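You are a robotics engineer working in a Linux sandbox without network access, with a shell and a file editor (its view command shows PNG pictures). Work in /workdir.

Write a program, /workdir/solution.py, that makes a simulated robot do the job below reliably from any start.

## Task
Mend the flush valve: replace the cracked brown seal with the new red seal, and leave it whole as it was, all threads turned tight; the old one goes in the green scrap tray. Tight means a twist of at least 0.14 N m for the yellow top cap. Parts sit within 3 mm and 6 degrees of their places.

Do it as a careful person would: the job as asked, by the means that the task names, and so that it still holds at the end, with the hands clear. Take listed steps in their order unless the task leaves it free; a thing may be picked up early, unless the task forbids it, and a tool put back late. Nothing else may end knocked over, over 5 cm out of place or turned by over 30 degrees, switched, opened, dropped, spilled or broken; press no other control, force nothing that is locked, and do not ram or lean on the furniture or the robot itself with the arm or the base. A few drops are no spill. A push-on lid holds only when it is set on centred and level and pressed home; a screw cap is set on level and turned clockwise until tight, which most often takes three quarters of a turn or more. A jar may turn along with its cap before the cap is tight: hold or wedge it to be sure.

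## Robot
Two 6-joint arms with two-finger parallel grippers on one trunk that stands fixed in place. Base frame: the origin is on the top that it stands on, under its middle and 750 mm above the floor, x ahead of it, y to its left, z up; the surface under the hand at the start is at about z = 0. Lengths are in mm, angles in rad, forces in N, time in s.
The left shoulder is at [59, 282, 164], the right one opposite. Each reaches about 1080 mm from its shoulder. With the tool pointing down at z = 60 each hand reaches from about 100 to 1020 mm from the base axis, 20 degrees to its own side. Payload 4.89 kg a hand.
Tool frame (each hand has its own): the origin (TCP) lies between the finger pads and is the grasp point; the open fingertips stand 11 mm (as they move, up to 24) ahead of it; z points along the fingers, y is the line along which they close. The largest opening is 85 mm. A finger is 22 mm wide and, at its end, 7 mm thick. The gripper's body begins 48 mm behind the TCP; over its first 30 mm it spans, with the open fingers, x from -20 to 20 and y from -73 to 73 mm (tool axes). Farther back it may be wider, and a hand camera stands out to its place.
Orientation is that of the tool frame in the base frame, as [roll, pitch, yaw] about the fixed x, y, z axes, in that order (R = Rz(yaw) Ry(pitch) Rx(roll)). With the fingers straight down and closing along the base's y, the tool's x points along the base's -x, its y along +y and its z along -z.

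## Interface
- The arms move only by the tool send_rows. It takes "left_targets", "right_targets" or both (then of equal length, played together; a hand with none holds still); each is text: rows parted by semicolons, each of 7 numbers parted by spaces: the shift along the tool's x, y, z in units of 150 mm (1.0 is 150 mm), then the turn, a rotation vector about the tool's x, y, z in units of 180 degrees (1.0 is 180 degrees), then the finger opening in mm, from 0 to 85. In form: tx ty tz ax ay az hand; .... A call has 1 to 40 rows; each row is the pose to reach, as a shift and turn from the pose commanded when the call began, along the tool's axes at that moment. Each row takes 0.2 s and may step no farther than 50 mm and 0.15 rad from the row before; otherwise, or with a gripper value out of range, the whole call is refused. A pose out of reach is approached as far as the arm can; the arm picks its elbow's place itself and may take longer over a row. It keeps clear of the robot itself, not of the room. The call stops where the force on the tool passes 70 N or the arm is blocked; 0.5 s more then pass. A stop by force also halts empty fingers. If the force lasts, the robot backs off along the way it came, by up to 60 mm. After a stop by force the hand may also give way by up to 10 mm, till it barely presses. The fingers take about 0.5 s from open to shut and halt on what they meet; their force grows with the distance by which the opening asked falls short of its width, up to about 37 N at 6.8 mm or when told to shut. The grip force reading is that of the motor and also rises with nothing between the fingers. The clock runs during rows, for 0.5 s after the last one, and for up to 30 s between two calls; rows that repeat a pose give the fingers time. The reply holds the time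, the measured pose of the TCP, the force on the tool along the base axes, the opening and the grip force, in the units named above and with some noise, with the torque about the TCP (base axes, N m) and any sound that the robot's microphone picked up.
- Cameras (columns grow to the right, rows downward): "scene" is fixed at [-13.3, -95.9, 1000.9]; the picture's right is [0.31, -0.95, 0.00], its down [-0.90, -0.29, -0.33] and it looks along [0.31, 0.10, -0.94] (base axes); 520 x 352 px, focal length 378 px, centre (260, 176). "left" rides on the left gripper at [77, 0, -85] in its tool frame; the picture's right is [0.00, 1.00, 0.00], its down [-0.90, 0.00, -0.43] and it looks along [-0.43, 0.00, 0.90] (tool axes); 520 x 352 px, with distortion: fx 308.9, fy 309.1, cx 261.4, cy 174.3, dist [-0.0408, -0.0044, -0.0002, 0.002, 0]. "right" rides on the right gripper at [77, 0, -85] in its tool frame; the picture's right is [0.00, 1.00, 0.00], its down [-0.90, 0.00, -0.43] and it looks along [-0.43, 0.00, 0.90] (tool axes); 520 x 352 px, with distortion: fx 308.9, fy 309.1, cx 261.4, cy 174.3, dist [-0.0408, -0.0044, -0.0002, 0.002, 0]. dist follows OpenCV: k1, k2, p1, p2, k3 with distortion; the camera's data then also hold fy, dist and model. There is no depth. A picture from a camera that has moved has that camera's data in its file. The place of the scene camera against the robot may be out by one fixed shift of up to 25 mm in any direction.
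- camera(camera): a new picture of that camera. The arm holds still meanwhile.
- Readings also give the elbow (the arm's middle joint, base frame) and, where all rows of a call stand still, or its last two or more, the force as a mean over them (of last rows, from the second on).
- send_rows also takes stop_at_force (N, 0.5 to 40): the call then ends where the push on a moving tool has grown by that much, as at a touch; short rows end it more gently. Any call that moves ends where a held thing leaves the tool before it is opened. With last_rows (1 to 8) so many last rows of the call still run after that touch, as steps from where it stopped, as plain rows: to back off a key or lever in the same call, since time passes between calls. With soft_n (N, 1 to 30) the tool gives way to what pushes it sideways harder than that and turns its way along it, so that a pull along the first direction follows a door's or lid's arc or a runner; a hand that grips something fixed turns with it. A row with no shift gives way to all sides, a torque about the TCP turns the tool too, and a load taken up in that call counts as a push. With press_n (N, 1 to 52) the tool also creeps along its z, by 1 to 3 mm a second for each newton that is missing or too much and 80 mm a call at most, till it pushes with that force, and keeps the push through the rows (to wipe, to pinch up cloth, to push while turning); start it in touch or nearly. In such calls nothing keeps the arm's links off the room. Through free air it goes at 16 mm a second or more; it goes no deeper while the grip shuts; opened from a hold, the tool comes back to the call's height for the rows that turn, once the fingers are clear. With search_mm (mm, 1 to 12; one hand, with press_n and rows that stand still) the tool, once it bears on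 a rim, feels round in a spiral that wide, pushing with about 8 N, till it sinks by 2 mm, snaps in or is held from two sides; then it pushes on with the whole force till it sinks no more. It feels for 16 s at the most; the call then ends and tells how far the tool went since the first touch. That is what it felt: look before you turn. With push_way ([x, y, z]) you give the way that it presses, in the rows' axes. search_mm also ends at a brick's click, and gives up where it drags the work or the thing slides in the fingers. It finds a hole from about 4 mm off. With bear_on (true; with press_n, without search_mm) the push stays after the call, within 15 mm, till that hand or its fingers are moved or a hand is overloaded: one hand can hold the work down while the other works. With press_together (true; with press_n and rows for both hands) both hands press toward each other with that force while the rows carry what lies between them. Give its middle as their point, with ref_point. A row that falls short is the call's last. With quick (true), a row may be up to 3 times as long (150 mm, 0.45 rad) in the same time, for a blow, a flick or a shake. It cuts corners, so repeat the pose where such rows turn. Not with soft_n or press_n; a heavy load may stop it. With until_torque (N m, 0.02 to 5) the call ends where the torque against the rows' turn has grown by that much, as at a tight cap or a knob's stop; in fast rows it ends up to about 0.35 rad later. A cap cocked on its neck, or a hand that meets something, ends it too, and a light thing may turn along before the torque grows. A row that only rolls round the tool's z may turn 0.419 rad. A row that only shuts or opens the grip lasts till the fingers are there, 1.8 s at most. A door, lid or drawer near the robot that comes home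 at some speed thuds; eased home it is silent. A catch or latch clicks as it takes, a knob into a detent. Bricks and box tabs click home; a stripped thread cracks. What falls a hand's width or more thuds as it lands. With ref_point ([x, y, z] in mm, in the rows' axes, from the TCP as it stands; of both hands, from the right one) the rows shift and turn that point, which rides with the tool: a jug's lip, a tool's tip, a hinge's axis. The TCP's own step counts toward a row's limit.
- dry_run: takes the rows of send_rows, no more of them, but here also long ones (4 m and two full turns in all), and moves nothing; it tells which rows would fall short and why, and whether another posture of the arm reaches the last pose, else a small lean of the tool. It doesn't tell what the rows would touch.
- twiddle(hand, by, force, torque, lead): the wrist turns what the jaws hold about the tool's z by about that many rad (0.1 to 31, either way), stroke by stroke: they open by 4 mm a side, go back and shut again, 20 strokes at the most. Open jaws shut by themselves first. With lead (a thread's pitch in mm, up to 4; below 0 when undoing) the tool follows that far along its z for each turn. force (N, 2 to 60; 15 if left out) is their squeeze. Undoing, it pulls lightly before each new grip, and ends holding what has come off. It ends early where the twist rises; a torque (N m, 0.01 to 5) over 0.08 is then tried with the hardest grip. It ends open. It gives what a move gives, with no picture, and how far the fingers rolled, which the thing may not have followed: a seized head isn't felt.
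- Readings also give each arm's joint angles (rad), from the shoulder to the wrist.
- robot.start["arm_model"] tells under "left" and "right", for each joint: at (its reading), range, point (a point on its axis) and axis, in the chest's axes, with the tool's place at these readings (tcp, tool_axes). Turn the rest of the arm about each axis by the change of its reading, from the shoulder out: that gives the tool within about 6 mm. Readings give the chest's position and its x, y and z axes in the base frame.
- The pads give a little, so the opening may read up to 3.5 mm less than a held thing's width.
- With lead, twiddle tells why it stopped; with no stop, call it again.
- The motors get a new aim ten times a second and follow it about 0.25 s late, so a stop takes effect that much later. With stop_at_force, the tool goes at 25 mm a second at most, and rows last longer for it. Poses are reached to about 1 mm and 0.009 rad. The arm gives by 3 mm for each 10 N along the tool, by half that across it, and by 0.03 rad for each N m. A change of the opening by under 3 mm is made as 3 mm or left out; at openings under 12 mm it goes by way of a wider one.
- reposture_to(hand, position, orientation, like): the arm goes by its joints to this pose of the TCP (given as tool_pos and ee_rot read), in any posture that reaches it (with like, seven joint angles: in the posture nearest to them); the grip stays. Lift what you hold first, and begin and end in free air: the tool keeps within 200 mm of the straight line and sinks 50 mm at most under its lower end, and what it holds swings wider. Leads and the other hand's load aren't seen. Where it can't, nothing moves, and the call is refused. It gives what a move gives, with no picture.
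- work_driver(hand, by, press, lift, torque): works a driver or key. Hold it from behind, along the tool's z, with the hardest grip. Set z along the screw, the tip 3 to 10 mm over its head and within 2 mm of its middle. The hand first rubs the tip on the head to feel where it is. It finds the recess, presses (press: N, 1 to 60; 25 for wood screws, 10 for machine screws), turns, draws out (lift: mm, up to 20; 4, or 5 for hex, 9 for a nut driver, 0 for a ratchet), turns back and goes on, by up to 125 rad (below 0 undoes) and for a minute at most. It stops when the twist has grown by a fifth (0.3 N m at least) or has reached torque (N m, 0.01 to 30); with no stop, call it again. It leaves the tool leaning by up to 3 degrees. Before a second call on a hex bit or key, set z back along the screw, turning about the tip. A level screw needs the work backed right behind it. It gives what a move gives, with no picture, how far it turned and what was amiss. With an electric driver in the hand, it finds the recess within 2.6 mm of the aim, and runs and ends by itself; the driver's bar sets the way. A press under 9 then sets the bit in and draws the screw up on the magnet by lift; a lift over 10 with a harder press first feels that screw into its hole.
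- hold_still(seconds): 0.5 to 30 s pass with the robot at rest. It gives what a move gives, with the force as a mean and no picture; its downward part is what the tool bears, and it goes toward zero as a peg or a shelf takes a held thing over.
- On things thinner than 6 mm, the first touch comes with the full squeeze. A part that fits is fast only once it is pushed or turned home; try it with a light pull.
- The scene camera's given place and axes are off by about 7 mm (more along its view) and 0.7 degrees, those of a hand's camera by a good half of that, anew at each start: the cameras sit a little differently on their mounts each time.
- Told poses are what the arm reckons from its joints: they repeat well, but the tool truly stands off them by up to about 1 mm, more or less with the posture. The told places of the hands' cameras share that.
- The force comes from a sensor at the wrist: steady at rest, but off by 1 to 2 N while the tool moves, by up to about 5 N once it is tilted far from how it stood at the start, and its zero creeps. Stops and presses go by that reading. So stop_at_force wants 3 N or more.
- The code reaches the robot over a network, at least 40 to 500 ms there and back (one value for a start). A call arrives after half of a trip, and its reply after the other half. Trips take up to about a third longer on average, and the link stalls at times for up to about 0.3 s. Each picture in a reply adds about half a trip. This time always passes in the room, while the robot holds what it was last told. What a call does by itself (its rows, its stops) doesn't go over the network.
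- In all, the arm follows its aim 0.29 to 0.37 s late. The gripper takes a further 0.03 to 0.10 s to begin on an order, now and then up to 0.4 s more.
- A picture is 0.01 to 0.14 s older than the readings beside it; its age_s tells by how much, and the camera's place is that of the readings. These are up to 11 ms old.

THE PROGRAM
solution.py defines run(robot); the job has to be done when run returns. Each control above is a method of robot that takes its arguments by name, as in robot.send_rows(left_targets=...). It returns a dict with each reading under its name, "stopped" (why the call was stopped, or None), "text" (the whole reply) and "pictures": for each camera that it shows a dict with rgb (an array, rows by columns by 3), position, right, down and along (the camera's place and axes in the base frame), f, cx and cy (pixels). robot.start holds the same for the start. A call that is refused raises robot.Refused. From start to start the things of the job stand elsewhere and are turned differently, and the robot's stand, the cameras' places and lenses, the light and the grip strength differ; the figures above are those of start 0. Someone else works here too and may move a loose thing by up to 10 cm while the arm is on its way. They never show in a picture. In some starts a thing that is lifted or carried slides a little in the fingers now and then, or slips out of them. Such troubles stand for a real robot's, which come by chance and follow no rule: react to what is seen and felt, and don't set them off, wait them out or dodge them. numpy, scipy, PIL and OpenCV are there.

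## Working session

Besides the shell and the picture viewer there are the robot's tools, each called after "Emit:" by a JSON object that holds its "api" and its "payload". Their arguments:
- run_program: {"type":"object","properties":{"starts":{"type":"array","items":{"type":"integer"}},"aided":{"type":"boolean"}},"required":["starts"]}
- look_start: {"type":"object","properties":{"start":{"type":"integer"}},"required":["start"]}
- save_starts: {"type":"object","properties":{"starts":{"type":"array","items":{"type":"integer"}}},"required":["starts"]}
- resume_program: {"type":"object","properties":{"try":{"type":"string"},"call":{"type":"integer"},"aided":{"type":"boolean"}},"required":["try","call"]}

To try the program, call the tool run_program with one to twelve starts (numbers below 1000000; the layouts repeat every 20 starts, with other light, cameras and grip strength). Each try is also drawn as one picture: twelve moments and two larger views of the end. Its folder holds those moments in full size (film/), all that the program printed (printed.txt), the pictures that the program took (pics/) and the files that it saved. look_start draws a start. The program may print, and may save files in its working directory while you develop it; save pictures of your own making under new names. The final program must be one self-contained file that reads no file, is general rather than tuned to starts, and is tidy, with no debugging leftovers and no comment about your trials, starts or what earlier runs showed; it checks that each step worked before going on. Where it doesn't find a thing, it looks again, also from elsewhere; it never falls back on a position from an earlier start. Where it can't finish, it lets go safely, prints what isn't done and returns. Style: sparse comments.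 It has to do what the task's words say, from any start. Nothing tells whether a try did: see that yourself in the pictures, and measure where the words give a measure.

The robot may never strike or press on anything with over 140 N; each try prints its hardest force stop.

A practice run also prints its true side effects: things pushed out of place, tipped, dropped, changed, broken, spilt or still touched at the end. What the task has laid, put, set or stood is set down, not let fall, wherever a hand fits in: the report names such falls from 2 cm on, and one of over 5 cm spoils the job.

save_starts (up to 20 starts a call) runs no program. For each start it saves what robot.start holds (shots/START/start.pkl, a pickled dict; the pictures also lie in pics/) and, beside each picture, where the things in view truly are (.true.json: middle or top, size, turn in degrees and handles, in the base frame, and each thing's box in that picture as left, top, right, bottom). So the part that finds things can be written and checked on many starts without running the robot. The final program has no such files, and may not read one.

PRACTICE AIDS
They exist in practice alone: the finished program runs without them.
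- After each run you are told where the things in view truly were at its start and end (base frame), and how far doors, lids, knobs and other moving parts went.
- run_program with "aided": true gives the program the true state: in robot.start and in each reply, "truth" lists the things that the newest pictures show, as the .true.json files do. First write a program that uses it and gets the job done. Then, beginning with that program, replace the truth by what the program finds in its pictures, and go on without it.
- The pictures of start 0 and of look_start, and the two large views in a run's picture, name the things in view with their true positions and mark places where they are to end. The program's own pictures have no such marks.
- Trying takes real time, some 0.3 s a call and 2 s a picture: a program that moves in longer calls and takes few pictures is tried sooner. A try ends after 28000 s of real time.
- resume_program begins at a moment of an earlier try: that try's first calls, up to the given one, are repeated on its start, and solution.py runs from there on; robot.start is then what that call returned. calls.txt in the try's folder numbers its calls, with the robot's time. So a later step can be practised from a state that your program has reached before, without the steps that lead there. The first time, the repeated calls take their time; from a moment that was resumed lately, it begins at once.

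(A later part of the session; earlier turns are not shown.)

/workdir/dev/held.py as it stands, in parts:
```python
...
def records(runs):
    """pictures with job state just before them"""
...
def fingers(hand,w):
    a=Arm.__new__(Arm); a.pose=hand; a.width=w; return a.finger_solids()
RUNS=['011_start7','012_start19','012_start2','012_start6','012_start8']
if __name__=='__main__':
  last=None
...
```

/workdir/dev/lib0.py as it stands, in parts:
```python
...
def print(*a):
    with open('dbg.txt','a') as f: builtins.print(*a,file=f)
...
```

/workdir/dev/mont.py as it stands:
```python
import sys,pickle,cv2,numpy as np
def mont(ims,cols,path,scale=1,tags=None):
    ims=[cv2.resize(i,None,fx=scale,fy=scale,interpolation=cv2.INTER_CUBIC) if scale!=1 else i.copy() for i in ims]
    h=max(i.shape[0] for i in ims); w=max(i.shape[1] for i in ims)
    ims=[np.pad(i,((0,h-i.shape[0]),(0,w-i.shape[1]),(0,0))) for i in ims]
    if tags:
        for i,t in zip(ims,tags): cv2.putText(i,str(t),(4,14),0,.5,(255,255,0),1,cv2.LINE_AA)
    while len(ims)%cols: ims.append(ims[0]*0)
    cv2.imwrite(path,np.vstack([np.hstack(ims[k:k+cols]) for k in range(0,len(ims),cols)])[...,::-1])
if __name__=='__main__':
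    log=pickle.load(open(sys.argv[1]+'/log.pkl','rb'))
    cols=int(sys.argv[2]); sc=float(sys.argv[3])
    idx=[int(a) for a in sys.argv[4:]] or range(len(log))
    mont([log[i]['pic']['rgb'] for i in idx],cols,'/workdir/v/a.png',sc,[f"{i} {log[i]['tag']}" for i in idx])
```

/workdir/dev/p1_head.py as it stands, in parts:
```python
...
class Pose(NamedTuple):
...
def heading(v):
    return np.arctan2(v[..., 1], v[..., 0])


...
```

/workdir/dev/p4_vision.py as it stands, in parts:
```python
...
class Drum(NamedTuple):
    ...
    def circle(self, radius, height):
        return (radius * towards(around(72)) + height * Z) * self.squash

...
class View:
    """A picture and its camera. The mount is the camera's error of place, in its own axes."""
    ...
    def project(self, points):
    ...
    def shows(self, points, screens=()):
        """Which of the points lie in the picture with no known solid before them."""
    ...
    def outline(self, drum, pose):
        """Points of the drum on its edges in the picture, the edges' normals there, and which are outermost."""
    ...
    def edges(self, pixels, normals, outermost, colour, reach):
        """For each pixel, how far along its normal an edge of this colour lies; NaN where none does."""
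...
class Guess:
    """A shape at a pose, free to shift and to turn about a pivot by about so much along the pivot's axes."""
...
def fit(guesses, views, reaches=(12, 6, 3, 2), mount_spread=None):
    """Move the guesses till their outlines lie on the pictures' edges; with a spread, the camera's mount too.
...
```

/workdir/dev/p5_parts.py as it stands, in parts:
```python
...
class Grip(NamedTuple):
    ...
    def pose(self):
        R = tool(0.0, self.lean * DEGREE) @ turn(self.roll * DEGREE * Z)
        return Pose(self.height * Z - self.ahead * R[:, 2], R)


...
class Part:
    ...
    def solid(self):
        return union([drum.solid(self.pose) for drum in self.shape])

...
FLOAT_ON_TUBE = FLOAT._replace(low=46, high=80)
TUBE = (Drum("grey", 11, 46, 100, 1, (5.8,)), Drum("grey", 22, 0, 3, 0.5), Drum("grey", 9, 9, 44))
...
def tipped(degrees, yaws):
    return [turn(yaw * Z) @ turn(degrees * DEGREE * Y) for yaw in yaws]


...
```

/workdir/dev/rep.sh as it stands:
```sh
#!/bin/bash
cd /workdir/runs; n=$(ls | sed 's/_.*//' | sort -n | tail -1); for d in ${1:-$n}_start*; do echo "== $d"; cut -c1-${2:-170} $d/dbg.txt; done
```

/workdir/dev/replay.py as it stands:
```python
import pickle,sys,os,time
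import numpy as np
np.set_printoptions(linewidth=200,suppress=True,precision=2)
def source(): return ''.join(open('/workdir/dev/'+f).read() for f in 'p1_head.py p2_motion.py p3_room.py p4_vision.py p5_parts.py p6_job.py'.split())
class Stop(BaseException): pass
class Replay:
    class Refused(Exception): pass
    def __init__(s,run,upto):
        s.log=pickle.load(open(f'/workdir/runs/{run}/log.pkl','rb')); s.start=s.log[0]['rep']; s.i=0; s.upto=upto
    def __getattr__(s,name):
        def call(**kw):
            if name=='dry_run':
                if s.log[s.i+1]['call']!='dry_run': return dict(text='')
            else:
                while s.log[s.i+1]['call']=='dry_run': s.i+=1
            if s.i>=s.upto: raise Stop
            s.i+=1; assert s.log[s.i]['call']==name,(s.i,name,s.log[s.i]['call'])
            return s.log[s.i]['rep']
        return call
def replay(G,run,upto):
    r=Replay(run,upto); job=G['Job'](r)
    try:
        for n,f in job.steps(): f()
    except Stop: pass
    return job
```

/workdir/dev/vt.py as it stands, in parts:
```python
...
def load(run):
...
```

Emit:
{"api": "run_program", "payload": {"starts": [63,64,67,76,61], "aided": true}}

```text
start 63: the program ran to its end; ended at 367 s after 153 calls; force stops 0; side effects: none; picture: runs/017_start63/film.png
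truly, at the start (base frame, mm): new red seal middle [225.0, 5.0, 25.0], turned -90.0 degrees; grey lift tube middle [255.0, 195.0, 128.0], turned -90.0 degrees; blue float middle [255.0, 195.0, 141.0], turned -90.0 degrees; yellow top cap middle [255.0, 195.0, 190.0], turned -90.0 degrees; cracked brown seal middle [255.0, 195.0, 75.0], turned -90.0 degrees; valve scrap top [240.0, 360.0, 12.0], turned -90.0 degrees; small orange t-shirt middle [529.0, -396.0, 36.0], its own corners (two of the hem, then the upper outer ends) [[615.0, -382.0, 6.0], [537.0, -400.0, 5.0], [481.0, -297.0, 5.0], [586.0, -470.0, 5.0]], the middle of its top edge [439.0, -368.0, 6.0], 21% lying open; pale blue wash basin middle [530.0, -387.0, 50.0], turned -90.0 degrees; green scrap tray middle [240.0, 360.0, 21.0], turned -90.0 degrees; flush valve body middle [255.0, 176.0, 103.0], turned -90.0 degrees; valve repair board middle [285.0, 185.0, 31.0], turned -90.0 degrees
truly, at the end (base frame, mm): new red seal middle [226.0, 5.0, 25.0], turned -90.0 degrees; grey lift tube middle [396.0, 135.0, 33.0], turned -113.0 degrees; blue float middle [409.0, 129.0, 34.0], turned -113.0 degrees; yellow top cap middle [367.0, 255.0, 19.0], turned 66.0 degrees; cracked brown seal middle [255.0, 196.0, 75.0], turned -89.0 degrees; valve scrap top [240.0, 360.0, 12.0], turned -90.0 degrees; flush valve body middle [255.0, 177.0, 103.0], turned -89.0 degrees; valve repair board middle [285.0, 185.0, 31.0], turned -90.0 degrees; flush valve leaflet middle [563.0, 190.0, 133.0], turned -89.0 degrees; green scrap tray middle [240.0, 360.0, 21.0], turned -90.0 degrees; clothes peg middle [282.0, -628.0, 110.0], turned -89.0 degrees; small orange t-shirt middle [529.0, -396.0, 36.0], its own corners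 (two of the hem, then the upper outer ends) [[615.0, -382.0, 6.0], [537.0, -400.0, 5.0], [481.0, -297.0, 5.0], [586.0, -470.0, 5.0]], the middle of its top edge [439.0, -368.0, 6.0], 21% lying open; pale blue wash basin middle [530.0, -387.0, 50.0], turned -90.0 degrees; peg tray middle [220.0, -720.0, 118.0], turned -90.0 degrees
yellow cap: the part slipped out of the fingers
lift tube: the part slipped out of the fingers
lift tube: it is not where it was
lift tube: it is not where it was
lift tube: it is not where it was
lift tube: it is not where it was

start 64: the program ran to its end; ended at 1059 s after 458 calls; force stops 0; side effects: none; picture: runs/017_start64/film.png
truly, at the start (base frame, mm): new red seal middle [225.0, -95.0, 25.0], turned -90.0 degrees; grey lift tube middle [255.0, 95.0, 128.0], turned -90.0 degrees; blue float middle [255.0, 95.0, 141.0], turned -90.0 degrees; yellow top cap middle [255.0, 95.0, 190.0], turned -90.0 degrees; cracked brown seal middle [255.0, 95.0, 75.0], turned -90.0 degrees; valve scrap top [240.0, 260.0, 12.0], turned -90.0 degrees; small orange t-shirt middle [529.0, -496.0, 36.0], its own corners (two of the hem, then the upper outer ends) [[615.0, -482.0, 6.0], [537.0, -500.0, 5.0], [481.0, -397.0, 5.0], [586.0, -570.0, 5.0]], the middle of its top edge [439.0, -468.0, 6.0], 21% lying open; pale blue wash basin middle [530.0, -487.0, 50.0], turned -90.0 degrees; flush valve leaflet middle [549.0, 83.0, 133.0], turned -88.0 degrees; flush valve body middle [255.0, 76.0, 103.0], turned -90.0 degrees; green scrap tray middle [240.0, 260.0, 21.0], turned -90.0 degrees
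truly, at the end (base frame, mm): new red seal middle [255.0, 95.0, 75.0], turned -151.0 degrees; grey lift tube middle [255.0, 95.0, 128.0], turned -16.0 degrees; blue float middle [255.0, 95.0, 141.0], turned -16.0 degrees; yellow top cap middle [256.0, 95.0, 190.0], turned -154.0 degrees; cracked brown seal middle [243.0, 259.0, 15.0], turned 52.0 degrees; valve scrap top [240.0, 261.0, 12.0], turned -90.0 degrees; green scrap tray middle [240.0, 261.0, 21.0], turned -90.0 degrees; small orange t-shirt middle [529.0, -496.0, 36.0], its own corners (two of the hem, then the upper outer ends) [[615.0, -482.0, 6.0], [537.0, -500.0, 5.0], [481.0, -397.0, 5.0], [586.0, -570.0, 5.0]], the middle of its top edge [439.0, -468.0, 6.0], 21% lying open; pale blue wash basin middle [530.0, -487.0, 50.0], turned -90.0 degrees; flush valve body middle [255.0, 76.0, 103.0], turned -90.0 degrees; valve repair board middle [285.0, 85.0, 31.0], turned -90.0 degrees; flush valve leaflet middle [549.0, 83.0, 133.0], turned -88.0 degrees
yellow cap: the part slipped out of the fingers
lift tube: the part slipped out of the fingers
lift tube: it is not where it was
brown seal: the part slipped out of the fingers
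red seal: the part slipped out of the fingers
lift tube: the part slipped out of the fingers
yellow cap: the part slipped out of the fingers
The valve has its new seal and is tight; the old seal is in the scrap tray.

start 67: the program ran to its end; ended at 663 s after 241 calls; force stops 0; side effects: valve seal worn was dropped, not set down; picture: runs/017_start67/film.png
truly, at the start (base frame, mm): new red seal middle [275.0, -95.0, 25.0], turned -90.0 degrees; grey lift tube middle [305.0, 95.0, 128.0], turned -90.0 degrees; blue float middle [305.0, 95.0, 141.0], turned -90.0 degrees; yellow top cap middle [305.0, 95.0, 190.0], turned -90.0 degrees; cracked brown seal middle [305.0, 95.0, 75.0], turned -90.0 degrees; valve scrap top [290.0, 260.0, 12.0], turned -90.0 degrees; small orange t-shirt middle [579.0, -496.0, 36.0], its own corners (two of the hem, then the upper outer ends) [[665.0, -482.0, 6.0], [587.0, -500.0, 5.0], [531.0, -397.0, 5.0], [636.0, -570.0, 5.0]], the middle of its top edge [489.0, -468.0, 6.0], 21% lying open; pale blue wash basin middle [580.0, -487.0, 50.0], turned -90.0 degrees; flush valve leaflet middle [603.0, 52.0, 133.0], turned -86.0 degrees; flush valve body middle [305.0, 76.0, 103.0], turned -90.0 degrees; green scrap tray middle [290.0, 260.0, 21.0], turned -90.0 degrees
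truly, at the end (base frame, mm): new red seal middle [278.0, -95.0, 25.0], turned -89.0 degrees; grey lift tube middle [419.0, 43.0, 58.0], turned 164.0 degrees; blue float middle [419.0, 43.0, 71.0], turned 163.0 degrees; yellow top cap middle [418.0, 154.0, 19.0], turned 91.0 degrees; cracked brown seal middle [292.0, 211.0, 34.0], turned -100.0 degrees; valve scrap top [289.0, 260.0, 12.0], turned -89.0 degrees; green scrap tray middle [289.0, 260.0, 21.0], turned -89.0 degrees; flush valve body middle [306.0, 76.0, 103.0], turned -89.0 degrees; valve repair board middle [336.0, 85.0, 31.0], turned -89.0 degrees; small orange t-shirt middle [579.0, -496.0, 36.0], its own corners (two of the hem, then the upper outer ends) [[665.0, -482.0, 6.0], [587.0, -500.0, 5.0], [531.0, -397.0, 5.0], [636.0, -570.0, 5.0]], the middle of its top edge [489.0, -468.0, 6.0], 21% lying open; pale blue wash basin middle [580.0, -487.0, 50.0], turned -90.0 degrees; flush valve leaflet middle [603.0, 52.0, 133.0], turned -86.0 degrees
yellow cap: the part slipped out of the fingers
lift tube: the part slipped out of the fingers
lift tube: nothing is there to bear it
brown seal: the part slipped out of the fingers
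brown seal: there is no clear way for the arm
brown seal: there is no clear way for the arm
brown seal: there is no clear way for the arm
brown seal: there is no clear way for the arm

start 76: the program ran to its end; ended at 930 s after 381 calls; force stops 0; side effects: none; picture: runs/017_start76/film.png
truly, at the start (base frame, mm): new red seal middle [125.0, -145.0, 25.0], turned -90.0 degrees; grey lift tube middle [155.0, 45.0, 128.0], turned -90.0 degrees; blue float middle [155.0, 45.0, 141.0], turned -90.0 degrees; yellow top cap middle [155.0, 45.0, 190.0], turned -90.0 degrees; cracked brown seal middle [155.0, 45.0, 75.0], turned -90.0 degrees; valve scrap top [140.0, 210.0, 12.0], turned -90.0 degrees; flush valve leaflet middle [467.0, -24.0, 133.0], turned -95.0 degrees; pale blue wash basin middle [430.0, -537.0, 50.0], turned -90.0 degrees; small orange t-shirt middle [429.0, -546.0, 36.0], its own corners (two of the hem, then the upper outer ends) [[515.0, -532.0, 6.0], [437.0, -550.0, 5.0], [381.0, -447.0, 5.0], [486.0, -620.0, 5.0]], the middle of its top edge [339.0, -518.0, 6.0], 21% lying open; flush valve body middle [155.0, 26.0, 103.0], turned -90.0 degrees
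truly, at the end (base frame, mm): new red seal middle [125.0, -148.0, 25.0], turned -90.0 degrees; grey lift tube middle [325.0, 54.0, 26.0], turned -86.0 degrees; blue float middle [347.0, 55.0, 26.0], turned -88.0 degrees; yellow top cap middle [267.0, 107.0, 19.0], turned -70.0 degrees; cracked brown seal middle [153.0, 42.0, 75.0], turned -89.0 degrees; valve scrap top [138.0, 207.0, 12.0], turned -90.0 degrees; flush valve leaflet middle [470.0, -26.0, 133.0], turned -94.0 degrees; valve repair board middle [184.0, 32.0, 31.0], turned -90.0 degrees; flush valve body middle [153.0, 24.0, 103.0], turned -89.0 degrees; green scrap tray middle [138.0, 207.0, 21.0], turned -90.0 degrees; small orange t-shirt middle [429.0, -546.0, 36.0], its own corners (two of the hem, then the upper outer ends) [[515.0, -532.0, 6.0], [437.0, -550.0, 5.0], [381.0, -447.0, 5.0], [486.0, -620.0, 5.0]], the middle of its top edge [339.0, -518.0, 6.0], 21% lying open; pale blue wash basin middle [430.0, -537.0, 50.0], turned -90.0 degrees
yellow cap: the part slipped out of the fingers
yellow cap: the fingers missed it
yellow cap: the yellow cap was not found
lift tube: the part slipped out of the fingers
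lift tube: it is not where it was
lift tube: it is not where it was
lift tube: it is not where it was
lift tube: it is not where it was

start 61: the program ran to its end; ended at 706 s after 287 calls; force stops 0; side effects: valve seal worn was dropped, not set down; picture: runs/017_start61/film.png
truly, at the start (base frame, mm): new red seal middle [175.0, -145.0, 25.0], turned -90.0 degrees; grey lift tube middle [205.0, 45.0, 128.0], turned -90.0 degrees; blue float middle [205.0, 45.0, 141.0], turned -90.0 degrees; yellow top cap middle [205.0, 45.0, 190.0], turned -90.0 degrees; cracked brown seal middle [205.0, 45.0, 75.0], turned -90.0 degrees; valve scrap top [190.0, 210.0, 12.0], turned -90.0 degrees; flush valve leaflet middle [499.0, 87.0, 133.0], turned -91.0 degrees; pale blue wash basin middle [480.0, -537.0, 50.0], turned -90.0 degrees; small orange t-shirt middle [479.0, -546.0, 36.0], its own corners (two of the hem, then the upper outer ends) [[565.0, -532.0, 6.0], [487.0, -550.0, 5.0], [431.0, -447.0, 5.0], [536.0, -620.0, 5.0]], the middle of its top edge [389.0, -518.0, 6.0], 21% lying open; green scrap tray middle [190.0, 210.0, 21.0], turned -90.0 degrees
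truly, at the end (base frame, mm): new red seal middle [177.0, -150.0, 25.0], turned -89.0 degrees; grey lift tube middle [290.0, -2.0, 58.0], turned -88.0 degrees; blue float middle [290.0, -2.0, 71.0], turned -96.0 degrees; yellow top cap middle [317.0, 105.0, 19.0], turned 46.0 degrees; cracked brown seal middle [200.0, 88.0, 51.0], turned -88.0 degrees; valve scrap top [186.0, 206.0, 12.0], turned -89.0 degrees; green scrap tray middle [186.0, 206.0, 21.0], turned -89.0 degrees; flush valve body middle [204.0, 21.0, 103.0], turned -89.0 degrees; valve repair board middle [234.0, 32.0, 31.0], turned -89.0 degrees; small orange t-shirt middle [479.0, -546.0, 36.0], its own corners (two of the hem, then the upper outer ends) [[565.0, -532.0, 6.0], [487.0, -550.0, 5.0], [431.0, -447.0, 5.0], [536.0, -620.0, 5.0]], the middle of its top edge [389.0, -518.0, 6.0], 21% lying open; pale blue wash basin middle [480.0, -537.0, 50.0], turned -90.0 degrees; flush valve leaflet middle [499.0, 87.0, 133.0], turned -91.0 degrees
yellow cap: the part slipped out of the fingers
yellow cap: the fingers missed it
yellow cap: the yellow cap was not found
lift tube: the part slipped out of the fingers
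brown seal: the part slipped out of the fingers
brown seal: there is no clear way for the arm
brown seal: there is no clear way for the arm
brown seal: there is no clear way for the arm
brown seal: there is no clear way for the arm
```

```bash
cd /workdir/dev && ./rep.sh "" 130 | grep -v -e "hold slide_on" -e "free False" -e "tilt 0 0 0.9" -e "tilt 0 0 1.0"
```

```text
== 017_start61
55@181 DROP set_aside.yel 0.05 from [48.4,26.9,232.7] to [-0.3,0.6,199.0] 0
65@248 STOP twiddle the grip shut on nothing [208.7, 47.9, 217.1]
65@248 TROUBLE pick.yel/unscrew the fingers missed it [208.7,47.9,217.1]
146@398 TROUBLE locate.yel/seek.yel the yellow cap was not found [225.4,315.3,257.9]
172@505 hold unscrew yel SLID err [0.4,0.3,-0.1] tilt 1 0 in [0.5,0.1,22.4] -2 w 35.7 az 51 0.91/64
196@546 DROP set_aside.lif 0.58 from [104.1,-54.6,165.6] to [83.5,-46.6,58.0] 0 [83.5,-46.6,71.0] 0
222@598 DROP scrap.bro 0.14 from [-13.3,64.9,204.9] to [-6.5,43.4,51.0] 35
245@641 spot brown seal err [173.1,-228.0,-70.0] tilt 72 35 0.71/2
245@641 seek brown seal err [173.1,-228.0,-70.0] tilt 72 35 0.00/0
249@648 TROUBLE pick.bro there is no clear way for the arm [188.0,208.4,258.2]
253@657 spot brown seal err [172.9,-229.9,-70.0] tilt 72 35 0.70/2
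257@663 TROUBLE pick.bro there is no clear way for the arm [189.7,208.0,257.6]
261@671 spot brown seal err [173.4,-229.6,-70.0] tilt 72 35 0.79/2
265@678 TROUBLE pick.bro there is no clear way for the arm [188.6,208.1,258.2]
269@686 spot brown seal err [172.9,-231.1,-70.1] tilt 73 35 0.66/2
273@692 TROUBLE pick.bro there is no clear way for the arm [188.5,207.9,258.1]
277@700 spot brown seal err [173.5,-229.7,-70.2] tilt 72 35 0.82/2
281@706 GAVE UP
== 017_start63
55@180 DROP set_aside.yel 0.05 from [48.1,26.9,234.9] to [-0.7,0.8,199.0] 0
96@285 DROP set_aside.lif 0.26 from [68.4,-35.0,267.1] to [140.7,-60.9,33.0] 84 [153.7,-66.9,34.0] 88
110@312 seek lift tube err [2.0,-1.4,-0.8] tilt 86 84 0.65/2
113@321 spot lift tube NONE 0.43/2
113@321 TROUBLE pick.lif it is not where it was [371.7,144.7,89.6]
119@330 spot lift tube err [2.4,-1.5,-1.4] tilt 88 84 0.68/2
122@333 spot lift tube NONE 0.43/2
122@333 TROUBLE pick.lif it is not where it was [373.3,144.5,87.9]
128@341 spot lift tube err [2.5,-1.6,-2.0] tilt 88 84 0.65/2
131@344 spot lift tube NONE 0.45/2
131@344 TROUBLE pick.lif it is not where it was [373.8,143.5,88.4]
137@352 spot lift tube err [2.8,-1.7,-2.6] tilt 88 84 0.70/2
140@356 spot lift tube NONE 0.45/2
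140@356 TROUBLE pick.lif it is not where it was [374.6,145.0,87.5]
146@364 spot lift tube err [2.7,-2.0,-2.8] tilt 89 84 0.75/2
149@367 spot lift tube NONE 0.47/2
149@367 GAVE UP
== 017_start64
61@201 DROP set_aside.yel 0.1 from [47.6,27.3,234.1] to [-0.7,1.3,199.0] 0
78@279 hold unscrew yel SLID err [0.8,-2.0,1.5] tilt 1 0 in [1.6,0.1,15.3] -2 w 35.3 az -63 0.85/64
102@323 DROP set_aside.lif 0.35 from [105.1,-9.0,240.0] to [146.1,2.1,32.0] 86 [161.1,4.1,34.0] 90
116@362 spot lift tube err [2.8,0.2,2.5] tilt 89 86 0.68/2
116@362 seek lift tube err [2.8,0.2,2.5] tilt 89 86 0.00/0
119@372 spot lift tube NONE 0.53/2
119@372 TROUBLE pick.lif it is not where it was [377.9,95.1,91.3]
123@377 spot lift tube err [3.0,0.1,2.1] tilt 88 86 0.69/2
126@381 spot lift tube err [3.9,0.6,2.1] tilt 88 86 0.60/2
129@387 hold pick.lif lif  err [3.5,0.3,2.8] tilt 89 86 in [69.4,0.2,14.3] 92 w 21.1 az 5 0.60/1
131@389 hold pick.lif lif  err [3.5,0.2,1.7] tilt 90 86 in [68.6,0.4,15.6] 93 w 21.1 az 5 0.61/1
134@396 hold carry lif SLID err [-0.4,1.8,-0.3] tilt 84 82 in [67.8,-0.5,15.7] 90 w 21.1 az 91 0.63/64
146@428 spot lift tube err [0.2,3.9,3.4] tilt 88 86 0.60/2
149@432 spot lift tube err [0.2,3.5,2.3] tilt 86 86 0.86/2
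152@438 hold pick.lif lif SLID err [-1.3,2.7,0.9] tilt 86 86 in [-0.4,-0.0,20.6] 43 w 21.1 az 89 0.50/1
154@440 hold pick.lif lif SLID err [0.5,5.5,-2.0] tilt 82 86 in [1.4,0.4,18.9] 39 w 21.1 az 89 0.73/1
157@446 hold carry lif SLID err [-0.8,1.4,1.0] tilt 2 4 in [-1.6,-0.3,21.9] 40 w 21.1 az 89 0.82/1
181@482 DROP scrap.bro 0.27 from [-6.9,91.0,182.7] to [-3.4,84.4,23.0] 151
262@634 seek brown seal err [0.3,-0.7,0.1] tilt 30 151 0.69/2
297@692 hold pick.red red SLID err [-1.5,-0.6,-0.1] tilt 5 4 in [-1.9,0.2,12.1] -35 w 52.1 az 15 0.93/1
299@694 hold pick.red red SLID err [-5.0,-1.8,-1.3] tilt 25 5 in [-4.2,0.3,15.4] -60 w 52.1 az 15 0.82/64
300@694 DROP slide_on.red 0.11 from [-21.5,-190.4,200.8] to [-29.4,-190.6,25.0] 0
323@744 hold pick.red red SLID err [0.1,-0.1,-0.2] tilt 5 4 in [-0.1,0.1,13.9] -35 w 52.1 az 135 0.83/1
350@792 DROP slide_on.lif 0.39 from [59.8,-32.5,285.0] to [92.6,-52.6,58.0] 0 [92.6,-52.6,71.0] 0
400@890 DROP screw_on.yel 0.48 from [78.5,44.4,145.1] to [82.4,48.4,19.0] 0
446@1058 END cpu 150 dry 0
== 017_start67
55@203 DROP set_aside.yel 0.04 from [47.2,26.9,234.0] to [-1.0,1.1,199.0] 0
96@326 DROP set_aside.lif 0.38 from [88.1,-46.3,225.3] to [126.6,-23.9,33.0] 86 [141.6,-24.9,34.0] 90
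110@361 spot lift tube err [3.6,-0.6,-0.9] tilt 85 86 0.70/2
110@361 seek lift tube err [3.6,-0.6,-0.9] tilt 85 86 0.00/0
113@375 spot lift tube err [3.5,0.0,0.5] tilt 87 86 0.62/2
116@381 hold pick.lif lif SLID err [4.3,-0.4,1.6] tilt 86 86 in [68.8,-0.4,12.0] 91 w 21.1 az -1 0.50/1
118@384 hold pick.lif lif  err [3.0,-0.2,1.3] tilt 87 86 in [67.5,-0.3,13.6] 92 w 21.1 az -1 0.56/64
131@440 spot lift tube err [-0.0,-3.3,4.3] tilt 91 86 0.69/2
138@453 hold pick.lif lif SLID err [-0.6,5.2,-3.3] tilt 83 86 in [-8.5,0.6,20.3] 36 w 21.1 az 270 0.83/64
140@465 hold pick.lif lif SLID err [-0.0,3.9,-4.9] tilt 82 86 in [-7.0,0.1,19.7] 35 w 21.1 az 270 0.78/1
143@472 hold carry lif  err [-0.9,-4.2,-5.9] tilt 1 5 in [-8.5,0.6,20.2] 34 w 21.1 az 269 0.74/1
146@481 TROUBLE set_aside.lif/lower.lif nothing is there to bear it [418.4,40.0,117.9]
151@489 hold carry lif  err [-0.1,-3.8,-5.6] tilt 0 5 in [-8.5,0.3,20.3] 34 w 21.1 az 269 0.72/1
173@535 DROP scrap.bro 0.51 from [-10.2,169.5,105.2] to [-13.0,116.2,34.0] 50
187@570 seek brown seal err [35.2,-133.8,1.7] tilt 0 50 0.47/2
191@577 TROUBLE pick.bro there is no clear way for the arm [287.9,257.6,257.5]
207@611 spot brown seal err [155.4,77.4,-65.2] tilt 75 50 0.81/2
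207@611 seek brown seal err [155.4,77.4,-65.2] tilt 75 50 0.00/0
211@619 TROUBLE pick.bro there is no clear way for the arm [289.3,262.5,257.9]
215@627 spot brown seal err [155.6,76.6,-65.2] tilt 76 50 0.80/2
219@633 TROUBLE pick.bro there is no clear way for the arm [286.7,259.6,257.8]
223@641 spot brown seal err [155.5,81.3,-65.1] tilt 75 50 0.79/2
227@647 TROUBLE pick.bro there is no clear way for the arm [287.9,259.0,258.5]
231@656 spot brown seal err [155.9,82.2,-65.1] tilt 76 50 0.80/2
235@662 GAVE UP
== 017_start76
55@202 DROP set_aside.yel 0.04 from [48.6,27.2,234.5] to [-0.7,1.7,199.0] 0
65@266 STOP twiddle the grip shut on nothing [160.6, 46.7, 215.3]
65@266 TROUBLE pick.yel/unscrew the fingers missed it [160.6,46.7,215.3]
163@440 TROUBLE locate.yel/seek.yel the yellow cap was not found [234.9,374.4,257.4]
171@458 spot yellow cap err [-1.8,-1.5,-2.4] tilt 0 0 0.79/2
180@477 hold unscrew yel SLID err [-0.3,-1.5,-0.2] tilt 1 0 in [2.7,-0.2,10.8] -2 w 34.9 az -85 0.85/1
203@517 hold pick.lif lif  err [-0.5,-2.2,1.9] tilt 1 1 in [0.8,-0.3,14.1] -12 w 22.1 az 240 0.60/64
204@517 DROP set_aside.lif 0.23 from [94.6,-53.6,304.7] to [171.6,12.1,26.0] 92 [193.6,13.1,26.0] 90
220@558 spot lift tube err [35.9,0.8,1.1] tilt 95 92 0.63/2
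220@558 seek lift tube err [35.9,0.8,1.1] tilt 95 92 0.00/0
223@573 spot lift tube NONE 0.45/2
223@573 TROUBLE pick.lif it is not where it was [280.6,66.2,73.4]
248@621 seek lift tube err [33.4,0.8,-1.0] tilt 86 92 0.49/2
251@631 spot lift tube NONE 0.45/2
251@631 TROUBLE pick.lif it is not where it was [289.3,52.5,85.3]
360@901 seek lift tube err [9.7,0.3,-0.6] tilt 86 92 0.55/2
363@910 spot lift tube NONE 0.43/2
363@910 TROUBLE pick.lif it is not where it was [304.8,53.8,81.6]
367@916 spot lift tube err [9.6,0.3,-0.6] tilt 87 92 0.58/2
370@920 spot lift tube NONE 0.43/2
370@920 TROUBLE pick.lif it is not where it was [307.0,53.3,82.1]
374@925 spot lift tube err [3.5,0.3,3.4] tilt 105 92 0.55/2
377@929 spot lift tube NONE 0.51/2
377@929 GAVE UP
```

```bash
cd /workdir/dev && python3 - <<'EOF'
import pickle
for r in ('017_start61','017_start63'):
    log=pickle.load(open(f'/workdir/runs/{r}/log.pkl','rb'))
    for i in list(range(56,74))+(list(range(148,173)) if r[-1]=='1' else []):
        l=log[i];p=l['rep']
        if l['call'] in('twiddle','camera'): print(r[-2:],i,l['call'],l['tag'][-18:],p.get('left_tool_pos') or '',p.get('left_width') or '',(p['stopped'] or '')[:40],[(t['centre'],t['tilt']) for t in p.get('truth',[]) if 'cap' in t['name']] if l['call']=='camera' else p['text'][-130:].replace('\n',' '))
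EOF
cat > t2.py <<'EOF'
from held import *
from mont import mont
def draw(v,guesses,s,crop):
    im=cv2.resize(v.rgb.astype(np.uint8),None,fx=s,fy=s,interpolation=cv2.INTER_CUBIC); allp=[]
    for g in guesses:
        for d in g.shape:
            pts,n,om=v.outline(d,g.pose); P=g.pose.p+pts@g.pose.R.T; px=v.project(P); allp.append(px)
            sh=v.shows(P,[o.solid(h.pose) for h in guesses for o in h.shape if o is not d]); off=v.edges(px,n,om,d.colour,2)
            for q,a,o in zip(px,sh,off):
                if a: cv2.circle(im,tuple(((q+.5)*s-.5).round().astype(int)),1,(0,255,0) if abs(o)<1.3 else (255,0,0),-1)
    a=np.concatenate(allp); c=(a.max(0)+a.min(0))/2; x,y=(np.clip(c-crop/2,0,v.size-crop)*s).astype(int); return im[y:y+crop*s,x:x+crop*s]
def true_tube(d):
    t,f=(d['truth'][n] for n in ('grey lift tube','blue float')); h=heading(np.subtract(f['centre'],t['centre']))
    R=tipped(t['tilt'],[h])[0]; return Pose(np.array(t['centre'])-50*R[:,2],R)
if __name__=='__main__':
  ims=[];tags=[]
  for run,idx in (('017_start63',(110,113)),('017_start64',(116,)),('017_start67',(131,)),('017_start76',(217,220))):
    for d in records([run]):
        if d['i'] in idx:
            v=View(d['pic'],d['mount'],fingers(d['hand'],d['w'])); g=Guess((FLOAT_ON_TUBE,*TUBE),true_tube(d),(1,1,1),(.02,)*3); fit([g],[v],(3,2))
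            ims.append(draw(v,[g],2,220)); tags.append(f"{run[-2:]} {d['i']} {g.support:.2f}")
  mont(ims,3,'/workdir/v/a.png',1,tags)
EOF
python3 t2.py
```

```text
61 60 camera locate.yel    [([205.0, 46.0, 199.0], 0)]
61 63 camera pick.yel    [([205.0, 46.0, 199.0], 0)]
61 65 twiddle pick.yel/unscrew [208.7, 47.9, 217.1]  the grip shut on nothing hest axes: [[1.0, 0.0, 0.0], [0.0, 1.0, 0.0], [0.0, 0.0, 1.0]] fingers rolled: -3.543 strokes: 4 stopped: the grip shut on nothing
61 71 camera locate.yel    [([188.0, 25.0, 205.0], 7)]
61 150 camera locate.yel    [([204.0, 42.0, 198.0], 0)]
61 153 camera pick.yel    [([204.0, 42.0, 198.0], 0)]
61 155 twiddle pick.yel/unscrew [202.8, 42.5, 217.7] 35.7 it has come off its thread and is still  0, 0.0], [0.0, 1.0, 0.0], [0.0, 0.0, 1.0]] fingers rolled: -3.316 strokes: 2 stopped: it has come off its thread and is still held
61 157 camera nscrew/cap_is_free    [([202.0, 42.0, 204.0], 0)]
61 159 camera nscrew/cap_is_free    [([202.0, 42.0, 209.0], 0)]
61 161 camera nscrew/cap_is_free    [([202.0, 42.0, 219.0], 0)]
61 165 twiddle pick.yel/unscrew [203.2, 41.1, 226.4] 35.7 it has come off its thread and is still  0, 0.0], [0.0, 1.0, 0.0], [0.0, 0.0, 1.0]] fingers rolled: -5.201 strokes: 6 stopped: it has come off its thread and is still held
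61 167 camera nscrew/cap_is_free    [([203.0, 41.0, 204.0], 0)]
61 169 camera nscrew/cap_is_free    [([203.0, 41.0, 209.0], 0)]
61 171 camera nscrew/cap_is_free    [([203.0, 41.0, 219.0], 0)]
61 172 camera unscrew/check_hold    [([203.0, 41.0, 219.0], 0)]
63 60 camera locate.yel    [([254.0, 196.0, 199.0], 0)]
63 63 camera pick.yel    [([254.0, 196.0, 199.0], 0)]
63 65 twiddle pick.yel/unscrew [255.2, 196.1, 220.1] 35.5 it has come off its thread and is still   0.0, 1.0]] head pan, tilt: [0.906, 1.148] fingers rolled: -4.695 strokes: 5 stopped: it has come off its thread and is still held
63 67 camera nscrew/cap_is_free    [([255.0, 196.0, 204.0], 0)]
63 69 camera nscrew/cap_is_free    [([255.0, 196.0, 209.0], 0)]
63 71 camera nscrew/cap_is_free    [([255.0, 196.0, 219.0], 0)]
63 72 camera unscrew/check_hold    [([255.0, 196.0, 219.0], 0)]
```

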